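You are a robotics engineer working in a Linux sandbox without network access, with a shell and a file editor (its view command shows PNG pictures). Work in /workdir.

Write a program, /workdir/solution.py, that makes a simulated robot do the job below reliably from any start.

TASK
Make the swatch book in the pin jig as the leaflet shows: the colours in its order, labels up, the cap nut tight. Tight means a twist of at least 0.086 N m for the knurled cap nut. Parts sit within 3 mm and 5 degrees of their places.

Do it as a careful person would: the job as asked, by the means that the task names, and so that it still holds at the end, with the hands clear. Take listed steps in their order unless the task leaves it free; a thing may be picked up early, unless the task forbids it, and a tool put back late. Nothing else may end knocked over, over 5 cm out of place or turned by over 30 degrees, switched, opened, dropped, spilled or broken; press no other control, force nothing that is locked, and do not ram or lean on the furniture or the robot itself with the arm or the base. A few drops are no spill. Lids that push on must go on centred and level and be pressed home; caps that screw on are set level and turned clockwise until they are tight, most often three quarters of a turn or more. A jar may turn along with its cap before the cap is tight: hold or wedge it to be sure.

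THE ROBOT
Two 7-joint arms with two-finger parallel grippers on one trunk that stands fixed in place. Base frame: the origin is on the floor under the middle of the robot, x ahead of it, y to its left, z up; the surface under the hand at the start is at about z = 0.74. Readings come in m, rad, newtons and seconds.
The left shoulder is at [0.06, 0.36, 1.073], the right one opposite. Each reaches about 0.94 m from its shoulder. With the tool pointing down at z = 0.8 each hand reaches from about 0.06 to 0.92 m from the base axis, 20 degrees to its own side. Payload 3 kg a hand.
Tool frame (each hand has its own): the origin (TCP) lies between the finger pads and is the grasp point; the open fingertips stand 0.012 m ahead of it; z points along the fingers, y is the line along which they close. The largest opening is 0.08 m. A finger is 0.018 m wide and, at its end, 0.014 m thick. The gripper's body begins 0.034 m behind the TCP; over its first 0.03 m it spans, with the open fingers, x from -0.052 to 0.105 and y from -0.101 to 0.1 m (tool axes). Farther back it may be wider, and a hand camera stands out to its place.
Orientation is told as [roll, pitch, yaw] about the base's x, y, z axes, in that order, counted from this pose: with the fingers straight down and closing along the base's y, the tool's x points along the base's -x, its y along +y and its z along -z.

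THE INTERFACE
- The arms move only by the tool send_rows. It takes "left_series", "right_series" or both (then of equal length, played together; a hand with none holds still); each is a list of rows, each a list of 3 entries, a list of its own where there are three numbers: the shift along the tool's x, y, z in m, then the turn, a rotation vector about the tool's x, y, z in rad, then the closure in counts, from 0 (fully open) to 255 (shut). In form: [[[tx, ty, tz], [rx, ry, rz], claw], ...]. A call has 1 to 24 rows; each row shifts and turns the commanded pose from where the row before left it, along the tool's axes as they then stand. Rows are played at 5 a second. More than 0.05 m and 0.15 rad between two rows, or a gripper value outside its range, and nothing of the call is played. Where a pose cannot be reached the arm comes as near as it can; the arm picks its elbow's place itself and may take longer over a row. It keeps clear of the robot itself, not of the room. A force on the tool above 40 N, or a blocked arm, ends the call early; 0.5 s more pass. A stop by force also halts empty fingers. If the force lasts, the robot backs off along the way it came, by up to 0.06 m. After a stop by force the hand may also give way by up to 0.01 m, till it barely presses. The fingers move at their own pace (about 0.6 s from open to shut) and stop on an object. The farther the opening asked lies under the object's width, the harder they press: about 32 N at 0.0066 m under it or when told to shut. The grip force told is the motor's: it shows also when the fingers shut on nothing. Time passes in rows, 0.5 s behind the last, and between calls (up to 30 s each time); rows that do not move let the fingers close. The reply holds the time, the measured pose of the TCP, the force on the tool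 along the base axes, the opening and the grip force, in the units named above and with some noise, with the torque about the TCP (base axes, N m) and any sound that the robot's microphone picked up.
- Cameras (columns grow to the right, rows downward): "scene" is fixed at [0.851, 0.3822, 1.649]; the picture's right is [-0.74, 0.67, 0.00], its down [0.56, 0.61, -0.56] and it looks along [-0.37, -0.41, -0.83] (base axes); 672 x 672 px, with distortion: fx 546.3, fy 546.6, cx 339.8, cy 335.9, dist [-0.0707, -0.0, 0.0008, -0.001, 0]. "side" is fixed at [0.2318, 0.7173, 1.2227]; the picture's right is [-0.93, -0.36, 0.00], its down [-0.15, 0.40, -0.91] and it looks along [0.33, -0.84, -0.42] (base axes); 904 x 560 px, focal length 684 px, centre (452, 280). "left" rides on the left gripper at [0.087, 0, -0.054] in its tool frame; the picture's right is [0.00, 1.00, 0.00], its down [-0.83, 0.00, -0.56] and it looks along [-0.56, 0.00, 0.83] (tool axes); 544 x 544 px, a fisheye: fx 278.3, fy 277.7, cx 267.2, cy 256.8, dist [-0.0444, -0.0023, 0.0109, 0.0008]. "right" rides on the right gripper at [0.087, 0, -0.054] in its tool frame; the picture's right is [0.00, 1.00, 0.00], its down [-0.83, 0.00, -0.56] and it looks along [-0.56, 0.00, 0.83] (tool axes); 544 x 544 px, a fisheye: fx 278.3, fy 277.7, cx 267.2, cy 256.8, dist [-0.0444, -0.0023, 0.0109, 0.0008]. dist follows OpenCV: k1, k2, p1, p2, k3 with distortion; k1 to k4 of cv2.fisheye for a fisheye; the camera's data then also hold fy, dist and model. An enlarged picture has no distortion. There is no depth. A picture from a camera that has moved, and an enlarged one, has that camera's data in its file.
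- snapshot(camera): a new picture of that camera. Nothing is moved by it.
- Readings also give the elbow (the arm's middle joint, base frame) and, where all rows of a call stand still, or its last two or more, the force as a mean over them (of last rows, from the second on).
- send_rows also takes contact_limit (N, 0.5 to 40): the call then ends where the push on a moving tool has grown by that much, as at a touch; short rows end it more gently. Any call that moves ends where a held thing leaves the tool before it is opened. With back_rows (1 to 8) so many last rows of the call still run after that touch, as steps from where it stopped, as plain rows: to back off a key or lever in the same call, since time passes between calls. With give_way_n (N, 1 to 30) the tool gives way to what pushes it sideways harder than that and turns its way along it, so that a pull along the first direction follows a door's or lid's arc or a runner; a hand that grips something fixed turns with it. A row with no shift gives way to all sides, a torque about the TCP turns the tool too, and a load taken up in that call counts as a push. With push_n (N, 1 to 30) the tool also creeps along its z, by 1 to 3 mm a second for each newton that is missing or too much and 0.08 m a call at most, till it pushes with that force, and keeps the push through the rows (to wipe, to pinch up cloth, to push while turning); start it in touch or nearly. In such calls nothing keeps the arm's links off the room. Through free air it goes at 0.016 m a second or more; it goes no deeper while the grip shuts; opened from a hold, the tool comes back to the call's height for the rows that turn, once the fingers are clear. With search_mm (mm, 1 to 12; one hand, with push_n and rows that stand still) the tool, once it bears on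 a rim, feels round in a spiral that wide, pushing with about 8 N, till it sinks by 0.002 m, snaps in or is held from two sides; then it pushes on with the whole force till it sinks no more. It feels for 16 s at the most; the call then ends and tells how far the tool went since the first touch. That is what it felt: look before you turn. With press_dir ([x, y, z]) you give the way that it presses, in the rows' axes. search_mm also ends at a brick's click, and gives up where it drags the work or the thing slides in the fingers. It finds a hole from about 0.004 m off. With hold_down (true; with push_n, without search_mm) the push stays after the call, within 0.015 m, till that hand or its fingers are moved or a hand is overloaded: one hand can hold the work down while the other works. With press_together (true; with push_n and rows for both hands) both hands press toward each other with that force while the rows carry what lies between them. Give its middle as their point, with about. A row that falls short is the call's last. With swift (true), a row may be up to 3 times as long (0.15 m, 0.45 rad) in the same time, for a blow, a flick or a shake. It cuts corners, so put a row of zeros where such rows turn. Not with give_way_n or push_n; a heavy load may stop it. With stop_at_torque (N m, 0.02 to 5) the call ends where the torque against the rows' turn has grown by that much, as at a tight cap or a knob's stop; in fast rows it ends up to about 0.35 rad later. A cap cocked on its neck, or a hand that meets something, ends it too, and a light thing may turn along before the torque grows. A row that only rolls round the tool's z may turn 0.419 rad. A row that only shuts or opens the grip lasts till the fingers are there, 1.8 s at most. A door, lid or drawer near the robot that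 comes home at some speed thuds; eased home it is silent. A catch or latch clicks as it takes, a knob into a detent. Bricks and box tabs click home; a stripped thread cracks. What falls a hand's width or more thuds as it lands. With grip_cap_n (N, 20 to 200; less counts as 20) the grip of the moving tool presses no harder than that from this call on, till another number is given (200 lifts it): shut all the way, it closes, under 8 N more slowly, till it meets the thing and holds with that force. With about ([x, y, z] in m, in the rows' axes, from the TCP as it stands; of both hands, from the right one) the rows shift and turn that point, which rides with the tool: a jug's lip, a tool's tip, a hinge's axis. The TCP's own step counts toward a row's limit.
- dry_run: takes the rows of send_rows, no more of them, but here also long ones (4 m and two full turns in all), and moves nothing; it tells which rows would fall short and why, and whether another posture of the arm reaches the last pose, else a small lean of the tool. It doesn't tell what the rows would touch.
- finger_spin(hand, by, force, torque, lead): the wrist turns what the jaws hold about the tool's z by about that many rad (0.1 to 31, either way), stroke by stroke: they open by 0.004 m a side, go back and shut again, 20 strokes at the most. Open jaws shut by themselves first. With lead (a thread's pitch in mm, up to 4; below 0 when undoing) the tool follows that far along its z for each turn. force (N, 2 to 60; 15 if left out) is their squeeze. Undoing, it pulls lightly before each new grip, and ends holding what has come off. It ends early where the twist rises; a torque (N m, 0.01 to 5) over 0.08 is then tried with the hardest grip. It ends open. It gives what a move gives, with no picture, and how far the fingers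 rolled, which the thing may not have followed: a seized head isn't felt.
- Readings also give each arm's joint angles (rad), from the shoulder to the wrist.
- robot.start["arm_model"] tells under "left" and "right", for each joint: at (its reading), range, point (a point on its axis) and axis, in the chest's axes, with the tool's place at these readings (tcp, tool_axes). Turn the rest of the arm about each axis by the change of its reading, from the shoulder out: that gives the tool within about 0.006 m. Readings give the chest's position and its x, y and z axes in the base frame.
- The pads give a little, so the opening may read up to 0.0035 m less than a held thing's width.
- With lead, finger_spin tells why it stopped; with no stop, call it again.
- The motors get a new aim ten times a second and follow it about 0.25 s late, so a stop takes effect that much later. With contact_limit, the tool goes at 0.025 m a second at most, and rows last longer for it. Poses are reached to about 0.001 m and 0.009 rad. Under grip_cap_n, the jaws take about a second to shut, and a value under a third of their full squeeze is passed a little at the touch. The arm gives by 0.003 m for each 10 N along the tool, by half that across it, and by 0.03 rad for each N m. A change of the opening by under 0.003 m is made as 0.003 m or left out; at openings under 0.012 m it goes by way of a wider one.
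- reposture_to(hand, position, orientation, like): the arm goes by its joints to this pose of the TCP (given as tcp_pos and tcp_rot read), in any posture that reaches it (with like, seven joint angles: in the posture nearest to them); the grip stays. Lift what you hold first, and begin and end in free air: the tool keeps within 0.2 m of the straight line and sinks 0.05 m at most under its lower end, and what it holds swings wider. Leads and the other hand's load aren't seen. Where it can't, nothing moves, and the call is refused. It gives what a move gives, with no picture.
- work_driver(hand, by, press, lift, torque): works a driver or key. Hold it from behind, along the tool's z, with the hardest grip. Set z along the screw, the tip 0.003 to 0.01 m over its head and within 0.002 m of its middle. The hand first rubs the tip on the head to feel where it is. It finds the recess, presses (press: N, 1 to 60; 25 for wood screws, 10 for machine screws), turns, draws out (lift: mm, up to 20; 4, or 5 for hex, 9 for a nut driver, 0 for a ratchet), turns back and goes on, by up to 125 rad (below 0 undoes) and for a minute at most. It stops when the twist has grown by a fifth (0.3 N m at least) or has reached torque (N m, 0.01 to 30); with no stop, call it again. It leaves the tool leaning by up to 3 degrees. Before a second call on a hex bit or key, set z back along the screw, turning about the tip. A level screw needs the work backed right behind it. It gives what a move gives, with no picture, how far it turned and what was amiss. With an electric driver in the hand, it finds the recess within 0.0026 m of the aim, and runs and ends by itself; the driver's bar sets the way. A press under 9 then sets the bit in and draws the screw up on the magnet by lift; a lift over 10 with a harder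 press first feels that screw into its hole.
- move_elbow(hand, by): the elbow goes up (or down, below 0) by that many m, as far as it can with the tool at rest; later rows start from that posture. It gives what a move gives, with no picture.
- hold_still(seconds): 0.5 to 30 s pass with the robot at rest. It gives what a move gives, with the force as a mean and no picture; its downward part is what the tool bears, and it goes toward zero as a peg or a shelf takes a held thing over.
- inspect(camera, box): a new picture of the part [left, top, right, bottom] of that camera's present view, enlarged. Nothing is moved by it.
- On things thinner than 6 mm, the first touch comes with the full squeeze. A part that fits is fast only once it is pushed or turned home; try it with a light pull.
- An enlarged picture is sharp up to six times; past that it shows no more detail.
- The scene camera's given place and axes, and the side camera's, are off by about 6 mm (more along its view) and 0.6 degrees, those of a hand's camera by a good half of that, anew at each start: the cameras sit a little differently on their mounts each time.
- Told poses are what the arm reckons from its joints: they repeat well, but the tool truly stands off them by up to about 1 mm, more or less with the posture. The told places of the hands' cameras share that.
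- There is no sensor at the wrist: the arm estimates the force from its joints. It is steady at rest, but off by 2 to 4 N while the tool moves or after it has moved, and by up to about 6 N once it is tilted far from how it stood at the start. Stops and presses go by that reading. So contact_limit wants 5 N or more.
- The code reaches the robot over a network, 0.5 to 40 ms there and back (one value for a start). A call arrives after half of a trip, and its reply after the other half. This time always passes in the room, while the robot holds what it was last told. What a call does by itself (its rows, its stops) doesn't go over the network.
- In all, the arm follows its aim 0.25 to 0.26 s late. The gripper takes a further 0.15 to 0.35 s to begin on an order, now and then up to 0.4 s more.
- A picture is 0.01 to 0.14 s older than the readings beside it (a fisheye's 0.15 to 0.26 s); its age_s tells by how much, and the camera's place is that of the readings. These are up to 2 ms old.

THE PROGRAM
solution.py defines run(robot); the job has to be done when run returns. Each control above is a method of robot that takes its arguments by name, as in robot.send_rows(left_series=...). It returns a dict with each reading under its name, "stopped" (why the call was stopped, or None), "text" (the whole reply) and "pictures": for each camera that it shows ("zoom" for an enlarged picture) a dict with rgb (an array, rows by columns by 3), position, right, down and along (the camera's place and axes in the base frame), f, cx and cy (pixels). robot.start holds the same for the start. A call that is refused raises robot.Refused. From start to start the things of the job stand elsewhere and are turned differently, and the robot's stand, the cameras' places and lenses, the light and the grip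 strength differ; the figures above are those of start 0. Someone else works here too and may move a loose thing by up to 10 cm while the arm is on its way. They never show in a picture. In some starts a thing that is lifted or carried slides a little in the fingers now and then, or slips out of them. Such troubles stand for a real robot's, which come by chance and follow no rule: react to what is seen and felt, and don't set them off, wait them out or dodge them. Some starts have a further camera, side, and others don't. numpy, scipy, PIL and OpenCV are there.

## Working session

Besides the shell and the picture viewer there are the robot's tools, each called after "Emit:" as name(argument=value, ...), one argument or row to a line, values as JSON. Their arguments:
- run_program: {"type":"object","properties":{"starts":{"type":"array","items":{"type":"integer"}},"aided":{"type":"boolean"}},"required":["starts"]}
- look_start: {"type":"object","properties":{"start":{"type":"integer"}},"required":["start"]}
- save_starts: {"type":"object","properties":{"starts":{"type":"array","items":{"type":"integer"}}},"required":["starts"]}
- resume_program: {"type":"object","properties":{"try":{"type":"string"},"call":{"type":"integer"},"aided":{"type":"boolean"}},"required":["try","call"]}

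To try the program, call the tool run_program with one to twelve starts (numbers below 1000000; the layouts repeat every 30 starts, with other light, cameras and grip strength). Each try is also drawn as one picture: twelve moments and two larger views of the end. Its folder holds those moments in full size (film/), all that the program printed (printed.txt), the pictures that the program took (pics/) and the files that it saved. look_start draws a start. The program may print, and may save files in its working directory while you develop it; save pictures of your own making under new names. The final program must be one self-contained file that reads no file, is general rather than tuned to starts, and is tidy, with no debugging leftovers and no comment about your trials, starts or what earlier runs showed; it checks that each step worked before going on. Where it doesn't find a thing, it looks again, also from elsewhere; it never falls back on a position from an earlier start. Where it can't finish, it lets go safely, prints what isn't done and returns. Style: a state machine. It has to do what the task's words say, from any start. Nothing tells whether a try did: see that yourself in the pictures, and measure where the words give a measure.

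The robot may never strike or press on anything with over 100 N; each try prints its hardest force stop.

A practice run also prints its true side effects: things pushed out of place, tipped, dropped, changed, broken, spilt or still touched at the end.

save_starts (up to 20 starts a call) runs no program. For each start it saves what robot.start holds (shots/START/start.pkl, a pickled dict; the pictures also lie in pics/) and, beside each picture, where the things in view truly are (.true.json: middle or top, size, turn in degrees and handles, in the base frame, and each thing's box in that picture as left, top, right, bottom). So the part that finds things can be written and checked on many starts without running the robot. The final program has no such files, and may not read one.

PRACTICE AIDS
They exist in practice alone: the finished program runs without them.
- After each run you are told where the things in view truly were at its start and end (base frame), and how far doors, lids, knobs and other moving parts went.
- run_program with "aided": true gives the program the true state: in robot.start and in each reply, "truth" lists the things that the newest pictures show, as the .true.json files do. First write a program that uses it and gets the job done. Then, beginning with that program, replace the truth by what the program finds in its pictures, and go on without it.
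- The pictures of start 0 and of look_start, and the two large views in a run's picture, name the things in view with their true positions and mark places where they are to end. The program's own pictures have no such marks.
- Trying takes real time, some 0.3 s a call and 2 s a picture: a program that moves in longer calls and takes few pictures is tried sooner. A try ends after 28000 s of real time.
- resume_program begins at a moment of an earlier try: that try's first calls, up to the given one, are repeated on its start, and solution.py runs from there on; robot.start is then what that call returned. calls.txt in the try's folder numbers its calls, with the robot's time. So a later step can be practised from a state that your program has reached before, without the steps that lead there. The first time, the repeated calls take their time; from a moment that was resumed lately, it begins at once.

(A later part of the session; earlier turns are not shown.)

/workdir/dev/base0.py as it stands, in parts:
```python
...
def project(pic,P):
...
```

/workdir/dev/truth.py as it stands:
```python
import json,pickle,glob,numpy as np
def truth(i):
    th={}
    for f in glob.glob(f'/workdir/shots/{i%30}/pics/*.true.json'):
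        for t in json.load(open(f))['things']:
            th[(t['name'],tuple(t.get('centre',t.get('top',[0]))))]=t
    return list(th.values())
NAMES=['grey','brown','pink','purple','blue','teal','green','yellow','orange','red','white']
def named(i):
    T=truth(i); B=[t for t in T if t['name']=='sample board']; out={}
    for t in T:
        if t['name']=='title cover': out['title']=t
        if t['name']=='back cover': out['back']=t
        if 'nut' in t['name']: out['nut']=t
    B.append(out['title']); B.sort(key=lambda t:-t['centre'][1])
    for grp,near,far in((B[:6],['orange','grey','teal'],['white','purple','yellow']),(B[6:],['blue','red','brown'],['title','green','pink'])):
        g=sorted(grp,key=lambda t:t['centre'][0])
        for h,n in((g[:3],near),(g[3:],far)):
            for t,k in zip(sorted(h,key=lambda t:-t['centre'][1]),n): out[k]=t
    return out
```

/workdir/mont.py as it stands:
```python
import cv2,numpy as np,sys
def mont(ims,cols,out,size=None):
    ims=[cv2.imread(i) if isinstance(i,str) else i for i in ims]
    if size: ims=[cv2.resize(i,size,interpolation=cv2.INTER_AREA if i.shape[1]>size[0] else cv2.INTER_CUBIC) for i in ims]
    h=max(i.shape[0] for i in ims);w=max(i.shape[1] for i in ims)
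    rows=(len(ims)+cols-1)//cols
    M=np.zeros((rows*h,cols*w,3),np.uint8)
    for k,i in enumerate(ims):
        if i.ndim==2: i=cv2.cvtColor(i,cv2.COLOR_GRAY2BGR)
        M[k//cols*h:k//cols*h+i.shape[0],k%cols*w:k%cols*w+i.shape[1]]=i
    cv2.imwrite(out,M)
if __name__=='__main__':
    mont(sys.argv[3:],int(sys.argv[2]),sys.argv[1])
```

Emit:
run_program(
  starts=[0],
  aided=true,
)

```text
start 0: the program ran to its end; ended at 10 s after 9 calls; force stops 0; side effects: none; picture: runs/007_start0/film.png
truly, at the start (base frame, m): back cover middle [0.51, -0.211, 0.775], turned 39.0 degrees; sample board middle [0.514, 0.159, 0.755], turned -87.0 degrees; sample board middle [0.54, -0.417, 0.755], turned -87.0 degrees; sample board middle [0.696, -0.409, 0.755], turned -89.0 degrees; sample board middle [0.67, 0.167, 0.755], turned -86.0 degrees; sample board middle [0.532, -0.253, 0.755], turned -88.0 degrees; sample board middle [0.518, 0.077, 0.755], turned -88.0 degrees; sample board middle [0.692, -0.327, 0.755], turned -86.0 degrees; sample board middle [0.674, 0.085, 0.755], turned -88.0 degrees; sample board middle [0.51, 0.241, 0.755], turned -87.0 degrees; sample board middle [0.536, -0.335, 0.755], turned -87.0 degrees; sample board middle [0.665, 0.249, 0.755], turned -88.0 degrees; title cover middle [0.688, -0.245, 0.755], turned -87.0 degrees; knurled cap nut middle [0.44, -0.323, 0.746], turned 71.0 degrees; stitcher flywheel middle [0.59, -0.588, 1.195], turned to -0.0 degrees (shut 0.0, open 360.0); stitcher driver middle [0.484, -0.686, 1.034], slid to -0.0 (shut 0.0, open 0.028)
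truly, at the end (base frame, m): back cover middle [0.51, -0.211, 0.775], turned 39.0 degrees; sample board middle [0.514, 0.159, 0.755], turned -87.0 degrees; sample board middle [0.54, -0.417, 0.755], turned -87.0 degrees; sample board middle [0.696, -0.409, 0.755], turned -89.0 degrees; sample board middle [0.67, 0.167, 0.755], turned -86.0 degrees; sample board middle [0.532, -0.253, 0.755], turned -88.0 degrees; sample board middle [0.518, 0.077, 0.755], turned -88.0 degrees; sample board middle [0.692, -0.327, 0.755], turned -86.0 degrees; sample board middle [0.674, 0.085, 0.755], turned -88.0 degrees; sample board middle [0.51, 0.241, 0.755], turned -87.0 degrees; sample board middle [0.536, -0.335, 0.755], turned -87.0 degrees; sample board middle [0.665, 0.249, 0.755], turned -88.0 degrees; title cover middle [0.688, -0.245, 0.755], turned -87.0 degrees; knurled cap nut middle [0.44, -0.323, 0.746], turned 71.0 degrees; punched section middle [0.495, 0.38, 0.829], turned -90.0 degrees; back board middle [0.557, 0.38, 0.829], turned -90.0 degrees
truly, parts that move: stitcher flywheel turns from 0 (shut) to 360 (open) degrees: -0 at the start, -0 to -0 on the way, -0 at the end; stitcher driver slides from 0 (shut) to 28 (open) mm: -0 at the start, -0 to -0 on the way, -0 at the end
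a r 3.4 2 e [ 0.2 -0.1  0.1] [-1. -4.  0.] w 0.0799 0.2 F [-1.1, 0.9, -1.0] q [-0.42, -0.55, 0.86, 2.38, -0.3, 1.28, 1.84]
a l 3.4 2 e [-0.3  0.2 -0.5] [ 0. -2.  0.] w 0.0799 0.1 F [-1.3, -0.5, -1.9] q [0.4, -0.22, -0.05, 2.37, -0.01, 0.99, 0.36]
a r 6.4 8 e [ 0.1 -0.1 -0.1] [1. 2. 1.] w 0.0799 0.1 F [-3.3, -0.4, -1.0] q [-2.04, -0.56, 2.06, 1.55, -0.1, 1.43, 1.78]
a r 10.2 14 e [-0.4 -0.5  0.3] [3. 2. 4.] w 0.0799 0.0 F [-0.9, -0.8, 1.4] q [-1.57, 0.81, 2.19, 2.71, -0.72, 1.1, 1.18]
```

```bash
cd /workdir/runs/007_start0; python3 ../../mont.py ../../v/a.png 2 h0.png h1.png z2.png z3.png
```

```text
(no output)
```

View /workdir/v/a.png

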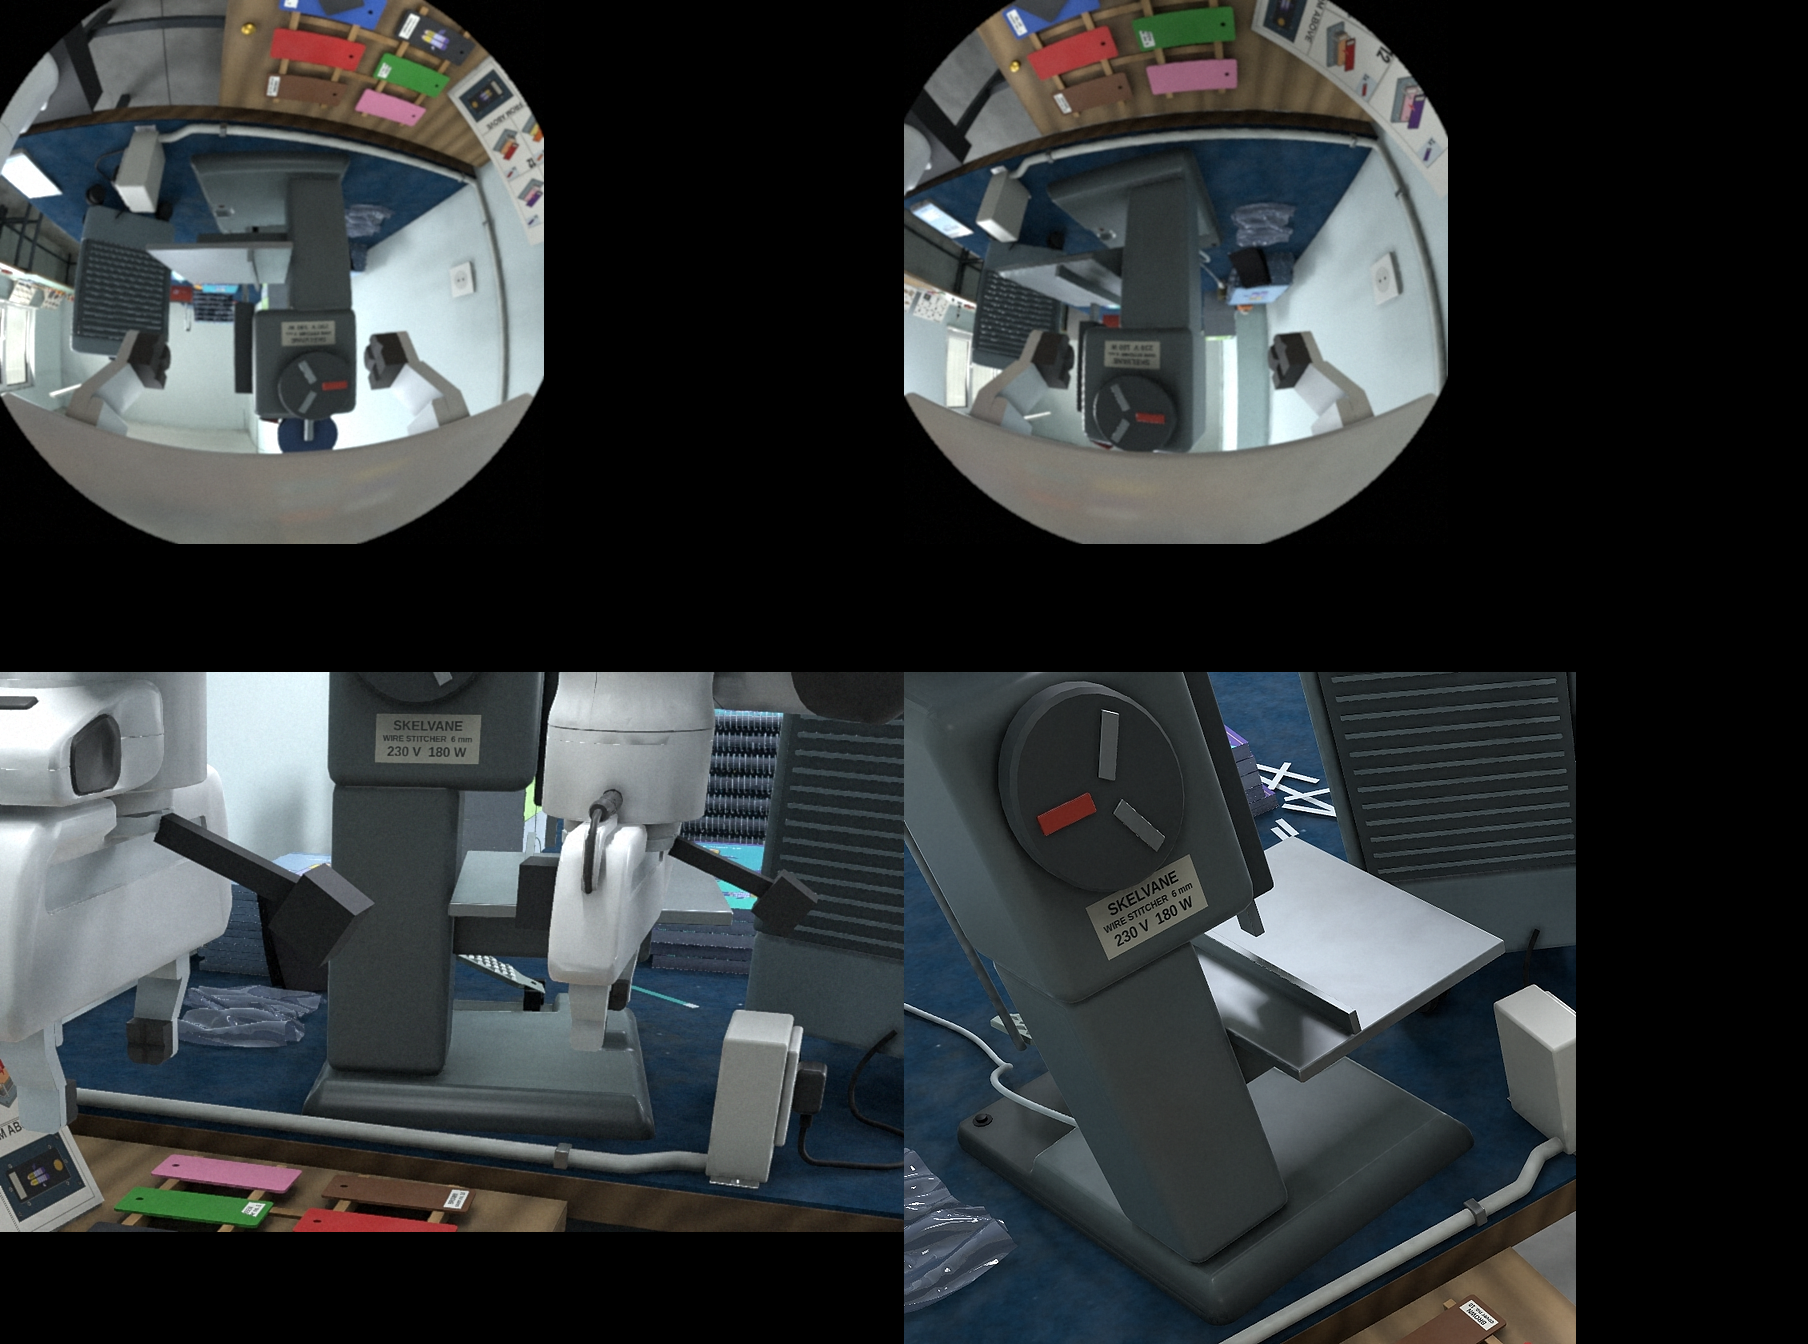

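```bash
cd /workdir; cat > dev/tri2.py <<'E'
import sys; sys.path.insert(0,'dev')
from base0 import *
from scipy.optimize import least_squares
import json
np.set_printoptions(precision=4,suppress=True)
def L(n): 
    p=pickle.load(open('runs/'+n+'.pkl','rb'))['pictures']; return list(p.values())[0]
def tri(*o):
    s=least_squares(lambda x:np.concatenate([project(p,x)-u for p,u in o]),[.6,-.3,.85]); return s.x,np.abs(s.fun).max().round(1)
def onz(p,u,z): return least_squares(lambda x:project(p,[*x,z])-u,[.6,-.3]).x
h0,h1,z2,z3=[L('007_start0/'+n) for n in('h0','h1','z2','z3')]
print(tri((h0,(146,245)),(z2,(733,240)),(z3,(599,268))), tri((h0,(291,243)),(z2,(449,232)),(z3,(398,398))))
print('bench corner',onz(z2,(565,530),.74),'socket',onz(z2,(710,508),.74),onz(z2,(765,512),.74),'base',onz(z2,(652,465),.74),onz(z2,(303,440),.74),'wall',onz(h0,(475,170),.74))
j=json.load(open('runs/003_start0/pics/001_zoom.json')); j={k:np.array(v) for k,v in j.items()}; j['rgb']=cv2.imread('runs/003_start0/leaf_side.png')
U=np.array([(142,119),(598,15),(762,334),(384,550)])
def C(x):
    R=Rot.from_euler('z',x[2]).as_matrix(); up=R@[np.cos(x[3]),0,np.sin(x[3])]; le=R@[0,1,0]; o=np.array([x[0],x[1],.742])
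    return np.array([o+le*x[4]/2+up*x[5],o-le*x[4]/2+up*x[5],o-le*x[4]/2,o+le*x[4]/2])
s=least_squares(lambda x:(project(j,C(x))-U).ravel(),[.8,-.1,0,1,.37,.28]); print(s.x,s.fun,C(s.x))
c=C(s.x); a,b=np.meshgrid((np.arange(1000)+.5)/1000,(np.arange(750)+.5)/750)
u=project(j,c[0]+a[...,None]*(c[1]-c[0])+b[...,None]*(c[3]-c[0])).astype(np.float32)
cv2.imwrite('v/a.png',cv2.remap(j['rgb'],u[...,0],u[...,1],cv2.INTER_CUBIC))
E
python3 dev/tri2.py
```

```text
(array([ 0.3041, -0.5697,  0.98  ]), np.float64(2.8)) (array([ 0.5318, -0.5292,  0.9794]), np.float64(4.1))
bench corner [ 0.4054 -0.4827] socket [ 0.2934 -0.582 ] [ 0.2467 -0.5896] base [ 0.357  -0.6797] [ 0.697  -0.6284] wall [ 1.0528 -0.5126]
[ 0.8078 -0.1299 -0.1533  1.0322  0.4201  0.3015] [ 0.2473  1.2041 -0.3471 -1.6368  0.3645  0.7201 -0.2628 -0.5388] [[ 0.9927  0.0541  1.0008]
 [ 0.9285 -0.3611  1.0008]
 [ 0.7757 -0.3375  0.742 ]
 [ 0.8398  0.0777  0.742 ]]
```

View /workdir/v/a.png

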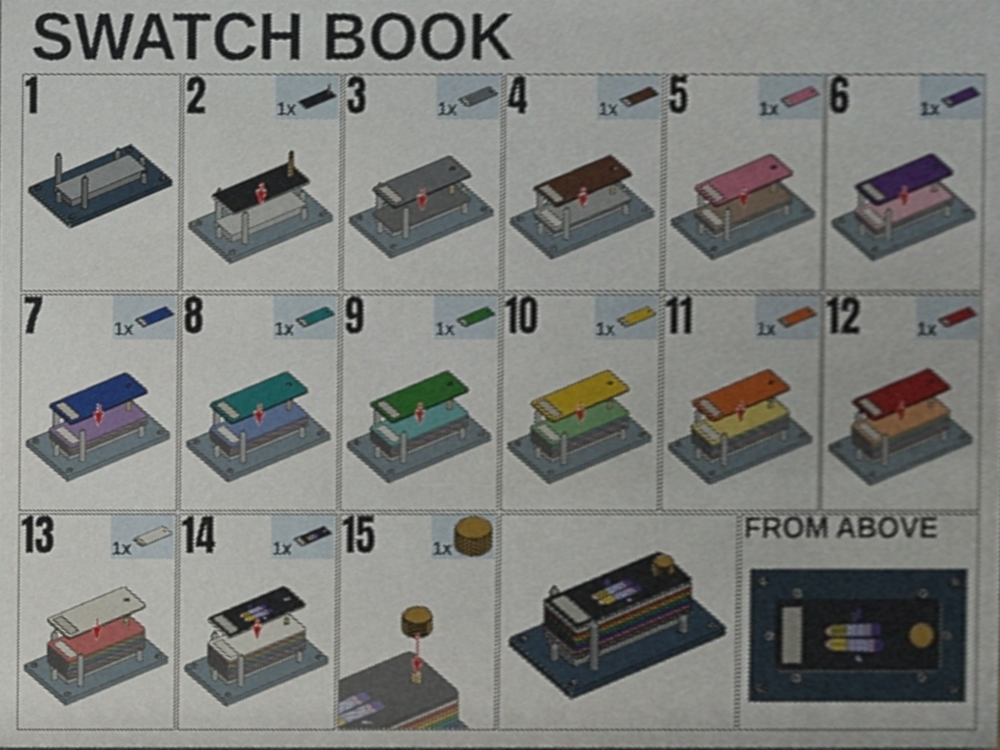

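```bash
cd /workdir; mkdir -p src; cat > src/a_head.py <<'E'
"""Binds a swatch book: back cover into the pin jig, boards onto its post, cap nut tight.

Lengths are in m, angles in rad, poses are 4 x 4 matrices in the base frame.  A board's frame
lies in the middle of its upper face with x toward its hole (or post); the jig's frame lies in
the middle of its plate's upper face with x toward the post's end.
"""
import itertools
from dataclasses import dataclass

import cv2
import numpy as np
from scipy.optimize import linear_sum_assignment
from scipy.spatial.transform import Rotation

HANDS = ("left", "right")
BENCH_Z = 0.74
RACK_HEIGHT = 0.014
BOARD_LENGTH, BOARD_WIDTH, BOARD_THICKNESS = 0.125, 0.052, 0.0024
HOLE_X, POST_HEIGHT, POST_RADIUS = 0.0485, 0.037, 0.003
PLATE_LENGTH, PLATE_WIDTH, PLATE_THICKNESS = 0.163, 0.095, 0.008
BED_HEIGHT = 0.010
TALL_PIN_X, PIN_Y, TALL_PIN_HEIGHT = -0.0465, 0.0307, 0.049
NUT_RADIUS, NUT_HEIGHT = 0.009, 0.0115
LEAFLET_HEIGHT, LEAFLET_WIDTH, LEAFLET_SLOPE = 0.297, 0.42, np.radians(60)

# Colours as (log brightness against the bench, log red/green, log green/blue).
WOOD = np.array([0.0, 0.18, 0.27])
PLATE_BLUE = np.array([-0.15, -0.23, -0.17])
PAPER = np.array([0.50, 0.01, 0.03])
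BRASS = np.array([-0.25, 0.24, 0.85])
BLACK = np.array([-0.45, 0.0, -0.01])
SWATCHES = {
    "grey": np.array([0.27, -0.01, -0.01]),
    "brown": np.array([-0.36, 0.30, 0.25]),
    "pink": np.array([0.32, 0.43, -0.16]),
    "purple": np.array([0.0, 0.39, -0.62]),
    "blue": np.array([0.0, -0.33, -0.51]),
    "teal": np.array([0.04, -0.87, -0.01]),
    "green": np.array([-0.26, -0.64, 0.72]),
    "yellow": np.array([0.30, 0.13, 1.18]),
    "orange": np.array([0.17, 0.55, 0.65]),
    "red": np.array([-0.21, 1.0, 0.03]),
    "white": np.array([0.73, 0.01, 0.05]),
}
BACK, TITLE = "back cover", "title cover"
COLOURS = {**SWATCHES, BACK: BLACK, TITLE: BLACK}


# ---------------------------------------------------------------- geometry

def pose_at(position=(0.0, 0.0, 0.0), yaw=0.0, pitch=0.0, roll=0.0):
    pose = np.eye(4)
    pose[:3, :3] = Rotation.from_euler("xyz", [roll, pitch, yaw]).as_matrix()
    pose[:3, 3] = position
    return pose


def nudge(step):
    """The pose made of a shift and a rotation vector."""
    pose = np.eye(4)
    pose[:3, :3] = cv2.Rodrigues(np.array(step[3:], float))[0]
    pose[:3, 3] = step[:3]
    return pose


def shifted(pose, shift):
    moved = pose.copy()
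    moved[:3, 3] += shift
    return moved


def raised(pose, height):
    return shifted(pose, (0.0, 0.0, height))


def at_height(pose, z):
    return raised(pose, z - pose[2, 3])


def inverse(pose):
    return np.linalg.inv(pose)


def transform(pose, points):
    return np.asarray(points, float) @ pose[:3, :3].T + pose[:3, 3]


def yaw_of(pose):
    return float(np.arctan2(pose[1, 0] - pose[0, 1], pose[0, 0] + pose[1, 1]))


def tilt_of(pose):
    return float(np.arccos(np.clip(pose[2, 2], -1.0, 1.0)))


def turn_between(first, second):
    return Rotation.from_matrix(first[:3, :3].T @ second[:3, :3]).as_rotvec()


def distance(first, second):
    return float(np.linalg.norm(first[:3, 3] - second[:3, 3]))


def grid(xs, ys, z=0.0):
    x, y = np.meshgrid(xs, ys, indexing="ij")
    return np.stack([x, y, np.full_like(x, z)], axis=-1)


def minimise(residuals, start, spreads, scale, rounds=4):
    """Robust Gauss-Newton fit; `spreads` tell how far each unknown is expected to stray from 0."""
    x = np.array(start, float)
    prior = np.diag(1.0 / np.square(spreads))
    for _ in range(rounds):
        misses = residuals(x)
        slopes = np.stack([(residuals(x + 1e-5 * e) - misses) / 1e-5 for e in np.eye(len(x))], 1)
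        weighted = slopes.T / (1.0 + (misses / scale) ** 2) / scale ** 2
        x -= np.linalg.solve(weighted @ slopes + prior, weighted @ misses + prior @ x)
    return x

E
cat > src/b_view.py <<'E'

# ---------------------------------------------------------------- pictures

def log_colour(rgb):
    logs = np.log(rgb + 12.0)
    red, green, blue = logs[..., 0], logs[..., 1], logs[..., 2]
    return np.stack([logs.mean(-1), red - green, green - blue], axis=-1)


def colour_gap(seen, colour, shade=0.45):
    """How unlike two colours are (1 is a usual spread); hue counts most, brightness least."""
    strength = np.hypot(colour[1], colour[2])
    along = colour[1:] / strength if strength > 1e-6 else np.array([1.0, 0.0])
    gap = seen - colour
    fading = (gap[..., 1] * along[0] + gap[..., 2] * along[1]) / (0.05 + 0.2 * strength)
    hue = (gap[..., 2] * along[0] - gap[..., 1] * along[1]) / (0.045 + 0.06 * strength ** 2)
    return np.sqrt(fading ** 2 + hue ** 2 + (gap[..., 0] / shade) ** 2)


def likeness(seen, colour, shade=0.45):
    return 1.0 / (1.0 + (colour_gap(seen, colour, shade) / 1.7) ** 4)


def look_up(image, pixels):
    flat = np.asarray(pixels, np.float32).reshape(-1, 2)
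    rows = np.resize(flat, (-(-len(flat) // 512), 512, 2))
    values = cv2.remap(image, rows, None, cv2.INTER_LINEAR, borderMode=cv2.BORDER_CONSTANT)
    return values.reshape(-1, *image.shape[2:])[:len(flat)].reshape(
        *pixels.shape[:-1], *image.shape[2:])


class View:
    """A picture from a hand's camera, with its colours balanced on the bench's wood."""

    def __init__(self, picture, hand_pose, opening, mount, balance=None):
        self.picture = picture
        self.hand_pose = hand_pose
        axes = np.column_stack([picture["right"], picture["down"], picture["along"]])
        self.told = pose_at(picture["position"])
        self.told[:3, :3] = Rotation.from_matrix(axes).as_matrix()
        self.pose = self.told @ mount
        self.rgb = cv2.GaussianBlur(np.asarray(picture["rgb"], np.float32), (0, 0), 0.7)
        self.open = self._open_part(opening)
        self.colour = log_colour(self.rgb)
        self.balance = self._bench_balance() if balance is None else balance
        self.colour -= self.balance.astype(np.float32)

    def project(self, points, pose=None):
        pose = self.pose if pose is None else pose
        local = (np.asarray(points, float) - pose[:3, 3]) @ pose[:3, :3]
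        radius = np.hypot(local[..., 0], local[..., 1]) + 1e-12
        angle = np.minimum(np.arctan2(radius, local[..., 2]), 1.5)
        lens = self.picture
        bent = angle * np.polyval([*lens["dist"][::-1], 1.0], angle ** 2) / radius
        return np.stack([lens["f"] * local[..., 0] * bent + lens["cx"],
                         lens["fy"] * local[..., 1] * bent + lens["cy"]], axis=-1)

    def sample(self, points):
        """The colours at these points, and which of the points are in view."""
        pixels = self.project(points)
        return look_up(self.colour, pixels), look_up(self.open, pixels) > 0.99

    def median(self, points):
        colours, seen = self.sample(points)
        return np.median(colours[seen], axis=0) if seen.mean() > 0.3 else None

    def _open_part(self, opening):
        """The pixels that show neither the lens's rim nor the hand itself."""
        mask = np.zeros(self.rgb.shape[:2], np.uint8)
        lens = self.picture
        cv2.circle(mask, (round(lens["cx"]), round(lens["cy"])), round(1.02 * lens["f"]), 1, -1)
        rim = self.project(transform(self.hand_pose, grid([0.0], np.linspace(-0.2, 0.2, 41), 0.035)[0]))
        cv2.fillPoly(mask, [np.int32([*rim, (rim[-1, 0], 9999), (rim[0, 0], 9999)])], 0)
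        for side in (-1, 1):
            finger = [(x, side * (opening / 2 + out), z) for x in (-0.01, 0.01)
                      for out, z in ((0, -0.013), (0.016, -0.013), (0, 0.012), (0.03, 0.04), (0.01, 0.04))]
            hull = cv2.convexHull(np.int32(self.project(transform(self.hand_pose, finger))))
            cv2.fillConvexPoly(mask, hull, 0)
        mask = cv2.erode(mask, np.ones((9, 9)), borderType=cv2.BORDER_CONSTANT, borderValue=0)
        return mask.astype(np.float32)

    def _bench_balance(self):
        x, y = self.pose[:2, 3]
        colours, seen = self.sample(grid(x + np.arange(0.0, 0.35, 0.004),
                                         y + np.arange(-0.25, 0.25, 0.004), BENCH_Z))
        colours, wood = colours[seen], WOOD
        for width in (0.2, 0.15, 0.1, 0.1):
            wood = np.median(colours[np.hypot(*(colours - wood)[:, 1:].T) < width], axis=0)
        return wood - WOOD


class Outline:
    """Points and outward normals round the upper face of a flat thing, and points within it."""

    def __init__(self, length, width, thickness, corner, pitch, inset):
        self.length, self.width, self.thickness = length, width, thickness
        points, normals = [], []
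        for normal in np.array([(1.0, 0, 0), (-1.0, 0, 0), (0, 1.0, 0), (0, -1.0, 0)]):
            out, span = (length, width) if normal[0] else (width, length)
            reach = span / 2 - corner
            for along in np.linspace(-reach, reach, round(2 * reach / pitch) + 1):
                points.append(normal * out / 2 + np.cross((0, 0, 1), normal) * along)
                normals.append(normal)
        self.points, self.normals = np.array(points), np.array(normals)
        self.within = self.points - inset * self.normals

    def silhouette(self, view, pose):
        """The outline's points as the camera sees them, their pixels and their normals there."""
        camera = transform(inverse(pose), view.pose[:3, 3])
        side_seen = np.sum((camera - self.points) * self.normals, axis=1) > 0
        points = self.points - np.outer(side_seen, (0, 0, self.thickness))
        pixels = view.project(transform(pose, points))
        tangents = view.project(transform(pose, points + 1e-4 * np.cross((0, 0, 1), self.normals))) - pixels
        tangents /= np.linalg.norm(tangents, axis=1, keepdims=True) + 1e-12
        return points, pixels, np.stack([-tangents[:, 1], tangents[:, 0]], axis=1)


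BOARD = Outline(BOARD_LENGTH, BOARD_WIDTH, BOARD_THICKNESS, 0.005, 0.0025, 0.003)
PLATE = Outline(PLATE_LENGTH, PLATE_WIDTH, PLATE_THICKNESS, 0.003, 0.003, 0.005)
LEAFLET = Outline(LEAFLET_HEIGHT, LEAFLET_WIDTH, 0.0, 0.01, 0.01, 0.006)


@dataclass
class Edges:
    """Where a picture shows the points of an outline."""
    view: View
    points: np.ndarray
    pixels: np.ndarray
    normals: np.ndarray
    sides: np.ndarray
    in_view: int

    def misses(self, pose, camera=None):
        placed = self.view.project(transform(pose, self.points), camera)
        return np.sum((placed - self.pixels) * self.normals, axis=1)


@dataclass
class Fit:
    """A fitted pose, the share of its outline that the picture bears out, and its colour."""
    pose: np.ndarray
    support: float
    colour: np.ndarray


def trace_edges(view, outline, pose, colour, reach):
    """Searches across the outline, `reach` pixels each way, for where the colour ends."""
    points, pixels, normals = outline.silhouette(view, pose)
    steps = np.arange(-reach - 4.0, reach + 5.0)
    lines = pixels[:, None] + steps[None, :, None] * normals[:, None]
    tangents = np.stack([normals[:, 1], -normals[:, 0]], axis=1)[:, None]
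    rgb = np.mean([look_up(view.rgb, lines + k * tangents) for k in (-2, -1, 0, 1, 2)], axis=0)
    seen = log_colour(rgb) - view.balance
    member = likeness(seen, colour)
    inner = (member[:, 1:-7] + member[:, 2:-6]) / 2
    outer = (member[:, 6:-2] + member[:, 7:-1]) / 2
    slope = np.linalg.norm(np.gradient(rgb, axis=1), axis=2)
    change = np.linalg.norm((seen[:, 5:-3] - seen[:, 3:-5]) * (0.6, 1.0, 1.0), axis=2)
    score = (inner - 0.85 * outer) * np.sqrt(change)
    best = np.argmax(score * (1.0 - 0.3 * (steps[4:-4] / reach) ** 2), axis=1)
    rows = np.arange(len(best))
    peak = best + 3 + np.argmax([slope[rows, best + 3 + k] for k in range(3)], axis=0)
    before, top, after = (slope[rows, peak + k] for k in (-1, 0, 1))
    fraction = np.clip((after - before) / np.maximum(2 * (2 * top - before - after), 1e-6), -0.7, 0.7)
    found = pixels + (steps[peak] + fraction)[:, None] * normals
    in_view = look_up(view.open, pixels) > 0.99
    good = in_view & (score[rows, best] > 0.04) & (change[rows, best] > 0.05)
    return Edges(view, points[good], found[good], normals[good], outline.normals[good], int(in_view.sum()))


def fit_outline(view, outline, guess, colour, spreads, reaches=(12, 8, 4, 3)):
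    """Moves the guess until the outline lies on the picture's edges."""
    step = np.zeros(6)
    pose = guess
    for reach in reaches:
        colours, seen = view.sample(transform(pose, outline.within))
        alike = seen & (colour_gap(colours, colour) < 2.5)
        if alike.sum() >= 10:
            colour = np.median(colours[alike], axis=0)
        edges = trace_edges(view, outline, pose, colour, reach)
        if len(edges.points) < 12:
            return Fit(pose, 0.0, colour)
        step = minimise(lambda x: edges.misses(guess @ nudge(x)), step, spreads, reach / 5)
        pose = guess @ nudge(step)
    close = np.abs(edges.misses(pose)) < 1.0
    pinned = np.abs(edges.sides[close, :2]).sum(axis=0).min() >= 6
    support = close.sum() / max(edges.in_view, 0.6 * len(outline.points))
    return Fit(pose, float(support * pinned), colour)


def match_rectangles(view, outline, member, z, centre, extent, count, cell=0.002):
    """The level poses at which a rectangle best covers what `member` picks out of the colours."""
    size = 2 * round(extent / cell) + 1
    offsets = (np.arange(size) - size // 2) * cell
    colours, seen = view.sample(grid(centre[0] + offsets, centre[1] + offsets, z))
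    picked = np.where(seen, member(colours), 0.0).astype(np.float32)
    inner = np.array([round(side / cell) // 2 * 2 - 1 for side in (outline.width, outline.length)])
    outer = inner + 10
    best, best_yaw = np.full((size, size), -1.0), np.zeros((size, size))
    for degrees in range(-90, 90, 4):
        turn = cv2.getRotationMatrix2D((size // 2, size // 2), -degrees, 1.0)
        upright = cv2.warpAffine(picked, turn, (size, size))
        inside = cv2.blur(upright, tuple(inner.tolist()))
        whole = cv2.blur(upright, tuple(outer.tolist()))
        ring = (whole * outer.prod() - inside * inner.prod()) / (outer.prod() - inner.prod())
        score = cv2.warpAffine(inside - ring, turn, (size, size),
                               flags=cv2.INTER_LINEAR | cv2.WARP_INVERSE_MAP)
        best_yaw[score > best] = np.radians(degrees)
        best = np.maximum(best, score)
    poses = []
    while len(poses) < count and best.max() > 0.2:
        i, j = np.unravel_index(np.argmax(best), best.shape)
        poses.append(pose_at((centre[0] + offsets[i], centre[1] + offsets[j], z), best_yaw[i, j]))
        cv2.circle(best, (int(j), int(i)), round(0.7 * outline.width / cell), -1.0, -1)
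    return poses

E
cat > dev/t1.py <<'E'
import sys; sys.path[:0]=['dev','.']
exec(open('src/a_head.py').read()+open('src/b_view.py').read())
from truth import *; from mont import *; import time
np.set_printoptions(precision=3,suppress=True,linewidth=150)
def sv(i,h):
    d=pickle.load(open(f'shots/{i}/start.pkl','rb')); r=d[h+'_tcp_rot']
    return View(d['pictures'][h],pose_at(d[h+'_tcp_pos'],r[2],r[1],r[0]),.08,np.eye(4))
def draw(v,items,im=None):
    if im is None:
        im=v.picture['rgb'][...,::-1].copy(); im[v.open<1]//=2
    for o,p in items:
        for u in o.silhouette(v,p)[1][::2]: cv2.circle(im,tuple(np.int32(np.round(u))),0,(0,255,0),-1)
    return im
if __name__=='__main__':
  ims=[]
  for i in range(30):
    s=''
    for h in HANDS:
        v=sv(i,h); t=time.time()
        c=match_rectangles(v,PLATE,lambda c:likeness(c,PLATE_BLUE),.748,(.55,-.05),.45,3,.003)
        F=[fit_outline(v,PLATE,p,PLATE_BLUE,[.02,.02,.003,.005,.005,.1],(8,5,3)) for p in c]
        if F:
            f=max(F,key=lambda f:f.support); s+=f'{h} {f.pose[:3,3]} {yaw_of(f.pose):.2f} {[round(g.support,2) for g in F]} {f.colour} | '
        if i in(1,7): ims.append(draw(v,[(PLATE,g.pose) for g in F]))
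    print(i,s)
  print(time.time()-t); mont(ims,4,'v/a.png')
E
python3 dev/t1.py
```

```text
0 left [ 0.627 -0.072  0.751] 0.00 [0.93, 0.0, 0.0] [-0.118 -0.182 -0.124] | right [ 0.628 -0.075  0.752] -0.00 [0.99, 0.0] [ 0.084 -0.12  -0.072] | 
1 left [ 0.627 -0.172  0.749] -0.01 [0.82, 0.0, 0.0] [-0.114 -0.182 -0.123] | right [ 0.631 -0.171  0.747] -0.00 [0.94, 0.39, 0.0] [ 0.2   -0.143 -0.122] | 
2 left [ 0.621 -0.121  0.75 ] 0.01 [0.9, 0.0, 0.0] [ 0.01  -0.163 -0.138] | right [ 0.625 -0.124  0.747] -0.00 [0.96, 0.0, 0.0] [ 0.009 -0.135 -0.099] | 
3 left [ 0.482 -0.126  0.734] 0.00 [0.86] [ 0.109 -0.118 -0.101] | right [ 0.475 -0.119  0.75 ] -0.00 [0.95] [ 0.124 -0.137 -0.089] | 
4 left [ 0.621 -0.074  0.741] 0.00 [0.83, 0.0, 0.0] [-0.155 -0.175 -0.138] | right [ 0.626 -0.069  0.754] -0.01 [0.85, 0.0, 0.0] [ 0.084 -0.173 -0.133] | 
5 left [ 0.577 -0.067  0.753] 0.01 [0.96, 0.0, 0.0] [-0.063 -0.174 -0.135] | right [ 0.577 -0.073  0.745] 0.00 [0.92, 0.0] [ 0.11  -0.143 -0.122] | 
6 left [ 0.572 -0.073  0.746] -0.01 [0.78, 0.0, 0.0] [-0.04  -0.146 -0.117] | right [ 0.584 -0.069  0.744] -0.00 [0.86, 0.0] [ 0.058 -0.138 -0.107] | 
7 left [ 0.477 -0.075  0.751] 0.00 [0.88, 0.44, 0.0] [-0.174 -0.174 -0.138] | right [ 0.478 -0.068  0.75 ] -0.00 [0.98, 0.0] [ 0.158 -0.142 -0.112] | 
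8 left [ 0.579 -0.069  0.744] -0.00 [0.96, 0.49, 0.0] [-0.063 -0.168 -0.125] | right [ 0.576 -0.068  0.752] 0.00 [0.82, 0.0] [ 0.172 -0.115 -0.087] | 
9 left [ 0.527 -0.119  0.746] 0.00 [0.0, 0.86, 0.0] [ 0.014 -0.14  -0.099] | right [ 0.524 -0.119  0.751] 0.00 [0.98, 0.0, 0.0] [ 0.016 -0.16  -0.12 ] | 
10 left [ 0.577 -0.065  0.748] -0.00 [0.65, 0.0] [ 0.166 -0.114 -0.104] | right [ 0.574 -0.071  0.751] -0.00 [0.89] [ 0.137 -0.142 -0.114] | 
11 left [ 0.629 -0.069  0.743] -0.00 [0.91, 0.0, 0.0] [-0.211 -0.175 -0.13 ] | right [ 0.626 -0.071  0.748] -0.01 [0.93, 0.0, 0.0] [ 0.103 -0.138 -0.097] | 
12 left [ 0.523 -0.123  0.75 ] -0.00 [0.94] [ 0.192 -0.148 -0.124] | right [ 0.533 -0.124  0.747] 0.01 [0.96, 0.0, 0.42] [ 0.275 -0.146 -0.11 ] | 
13 left [ 0.68  -0.065  0.747] 0.01 [0.92, 0.0, 0.0] [-0.168 -0.184 -0.136] | right [ 0.677 -0.069  0.751] -0.01 [0.99, 0.0] [ 0.123 -0.11  -0.075] | 
14 left [ 0.58  -0.118  0.746] 0.00 [0.92, 0.0, 0.0] [ 0.149 -0.147 -0.111] | right [ 0.577 -0.125  0.751] -0.00 [0.96, 0.0, 0.0] [ 0.054 -0.116 -0.077] | 
15 left [ 0.475 -0.072  0.747] 0.01 [0.96, 0.0, 0.0] [-0.029 -0.18  -0.12 ] | right [ 0.472 -0.076  0.747] -0.00 [0.83, 0.0] [ 0.075 -0.121 -0.09 ] | 
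16 left [ 0.58  -0.066  0.745] -0.01 [0.9, 0.0, 0.0] [-0.182 -0.176 -0.14 ] | right [ 0.57  -0.066  0.75 ] 0.00 [0.95, 0.0, 0.0] [ 0.137 -0.151 -0.113] | 
17 left [ 0.53  -0.075  0.746] 0.01 [0.74, 0.0, 0.0] [ 0.079 -0.145 -0.115] | right [ 0.529 -0.071  0.743] -0.01 [1.0] [ 0.324 -0.144 -0.119] | 
18 left [ 0.524 -0.124  0.751] -0.00 [0.87, 0.0, 0.0] [-0.003 -0.161 -0.125] | right [ 0.524 -0.124  0.749] -0.00 [0.8] [ 0.136 -0.153 -0.13 ] | 
19 left [ 0.519 -0.07   0.754] 0.01 [0.81, 0.34, 0.0] [-0.03  -0.156 -0.129] | right [ 0.525 -0.078  0.739] 0.00 [0.96] [ 0.103 -0.125 -0.094] | 
20 left [ 0.678 -0.07   0.743] 0.01 [0.95, 0.0, 0.0] [-0.101 -0.176 -0.139] | right [ 0.676 -0.07   0.756] -0.00 [0.93, 0.31, 0.0] [ 0.052 -0.191 -0.136] | 
21 left [ 0.626 -0.071  0.748] 0.00 [0.9, 0.0, 0.0] [-0.15  -0.167 -0.12 ] | right [ 0.624 -0.07   0.742] 0.00 [0.92, 0.0, 0.0] [ 0.055 -0.167 -0.121] | 
22 left [ 0.675 -0.122  0.753] -0.00 [0.9, 0.0, 0.3] [-0.058 -0.188 -0.128] | right [ 0.673 -0.118  0.747] 0.00 [0.99, 0.0, 0.0] [ 0.022 -0.134 -0.093] | 
23 left [ 0.68  -0.076  0.749] 0.01 [0.96, 0.0, 0.0] [-0.005 -0.169 -0.122] | right [ 0.678 -0.071  0.746] -0.00 [0.97, 0.0, 0.0] [ 0.121 -0.155 -0.106] | 
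24 left [ 0.582 -0.074  0.744] -0.00 [0.86, 0.0, 0.0] [-0.094 -0.171 -0.14 ] | right [ 0.571 -0.073  0.748] -0.00 [0.96] [ 0.157 -0.138 -0.094] | 
25 left [ 0.528 -0.124  0.746] 0.00 [0.98, 0.0, 0.0] [-0.031 -0.162 -0.134] | right [ 0.527 -0.119  0.748] 0.00 [0.93, 0.0, 0.0] [ 0.091 -0.153 -0.123] | 
26 left [ 0.577 -0.076  0.745] 0.01 [0.95] [-0.051 -0.149 -0.113] | right [ 0.582 -0.078  0.74 ] -0.00 [0.91, 0.0, 0.0] [-0.091 -0.154 -0.093] | 
27 left [ 0.671 -0.073  0.751] -0.00 [0.86, 0.0, 0.0] [-0.11  -0.181 -0.124] | right [ 0.678 -0.071  0.748] -0.01 [0.96, 0.0, 0.0] [-0.001 -0.162 -0.112] | 
28 left [ 0.585 -0.164  0.741] 0.00 [0.97, 0.0, 0.0] [ 0.136 -0.148 -0.118] | right [ 0.582 -0.171  0.748] -0.00 [0.98, 0.0] [ 0.147 -0.143 -0.106] | 
29 left [ 0.663 -0.123  0.753] 0.00 [0.96, 0.15, 0.0] [-0.015 -0.186 -0.136] | right [ 0.683 -0.127  0.746] -0.00 [0.95, 0.22, 0.0] [-0.018 -0.14  -0.106] | 
0.11557817459106445
```

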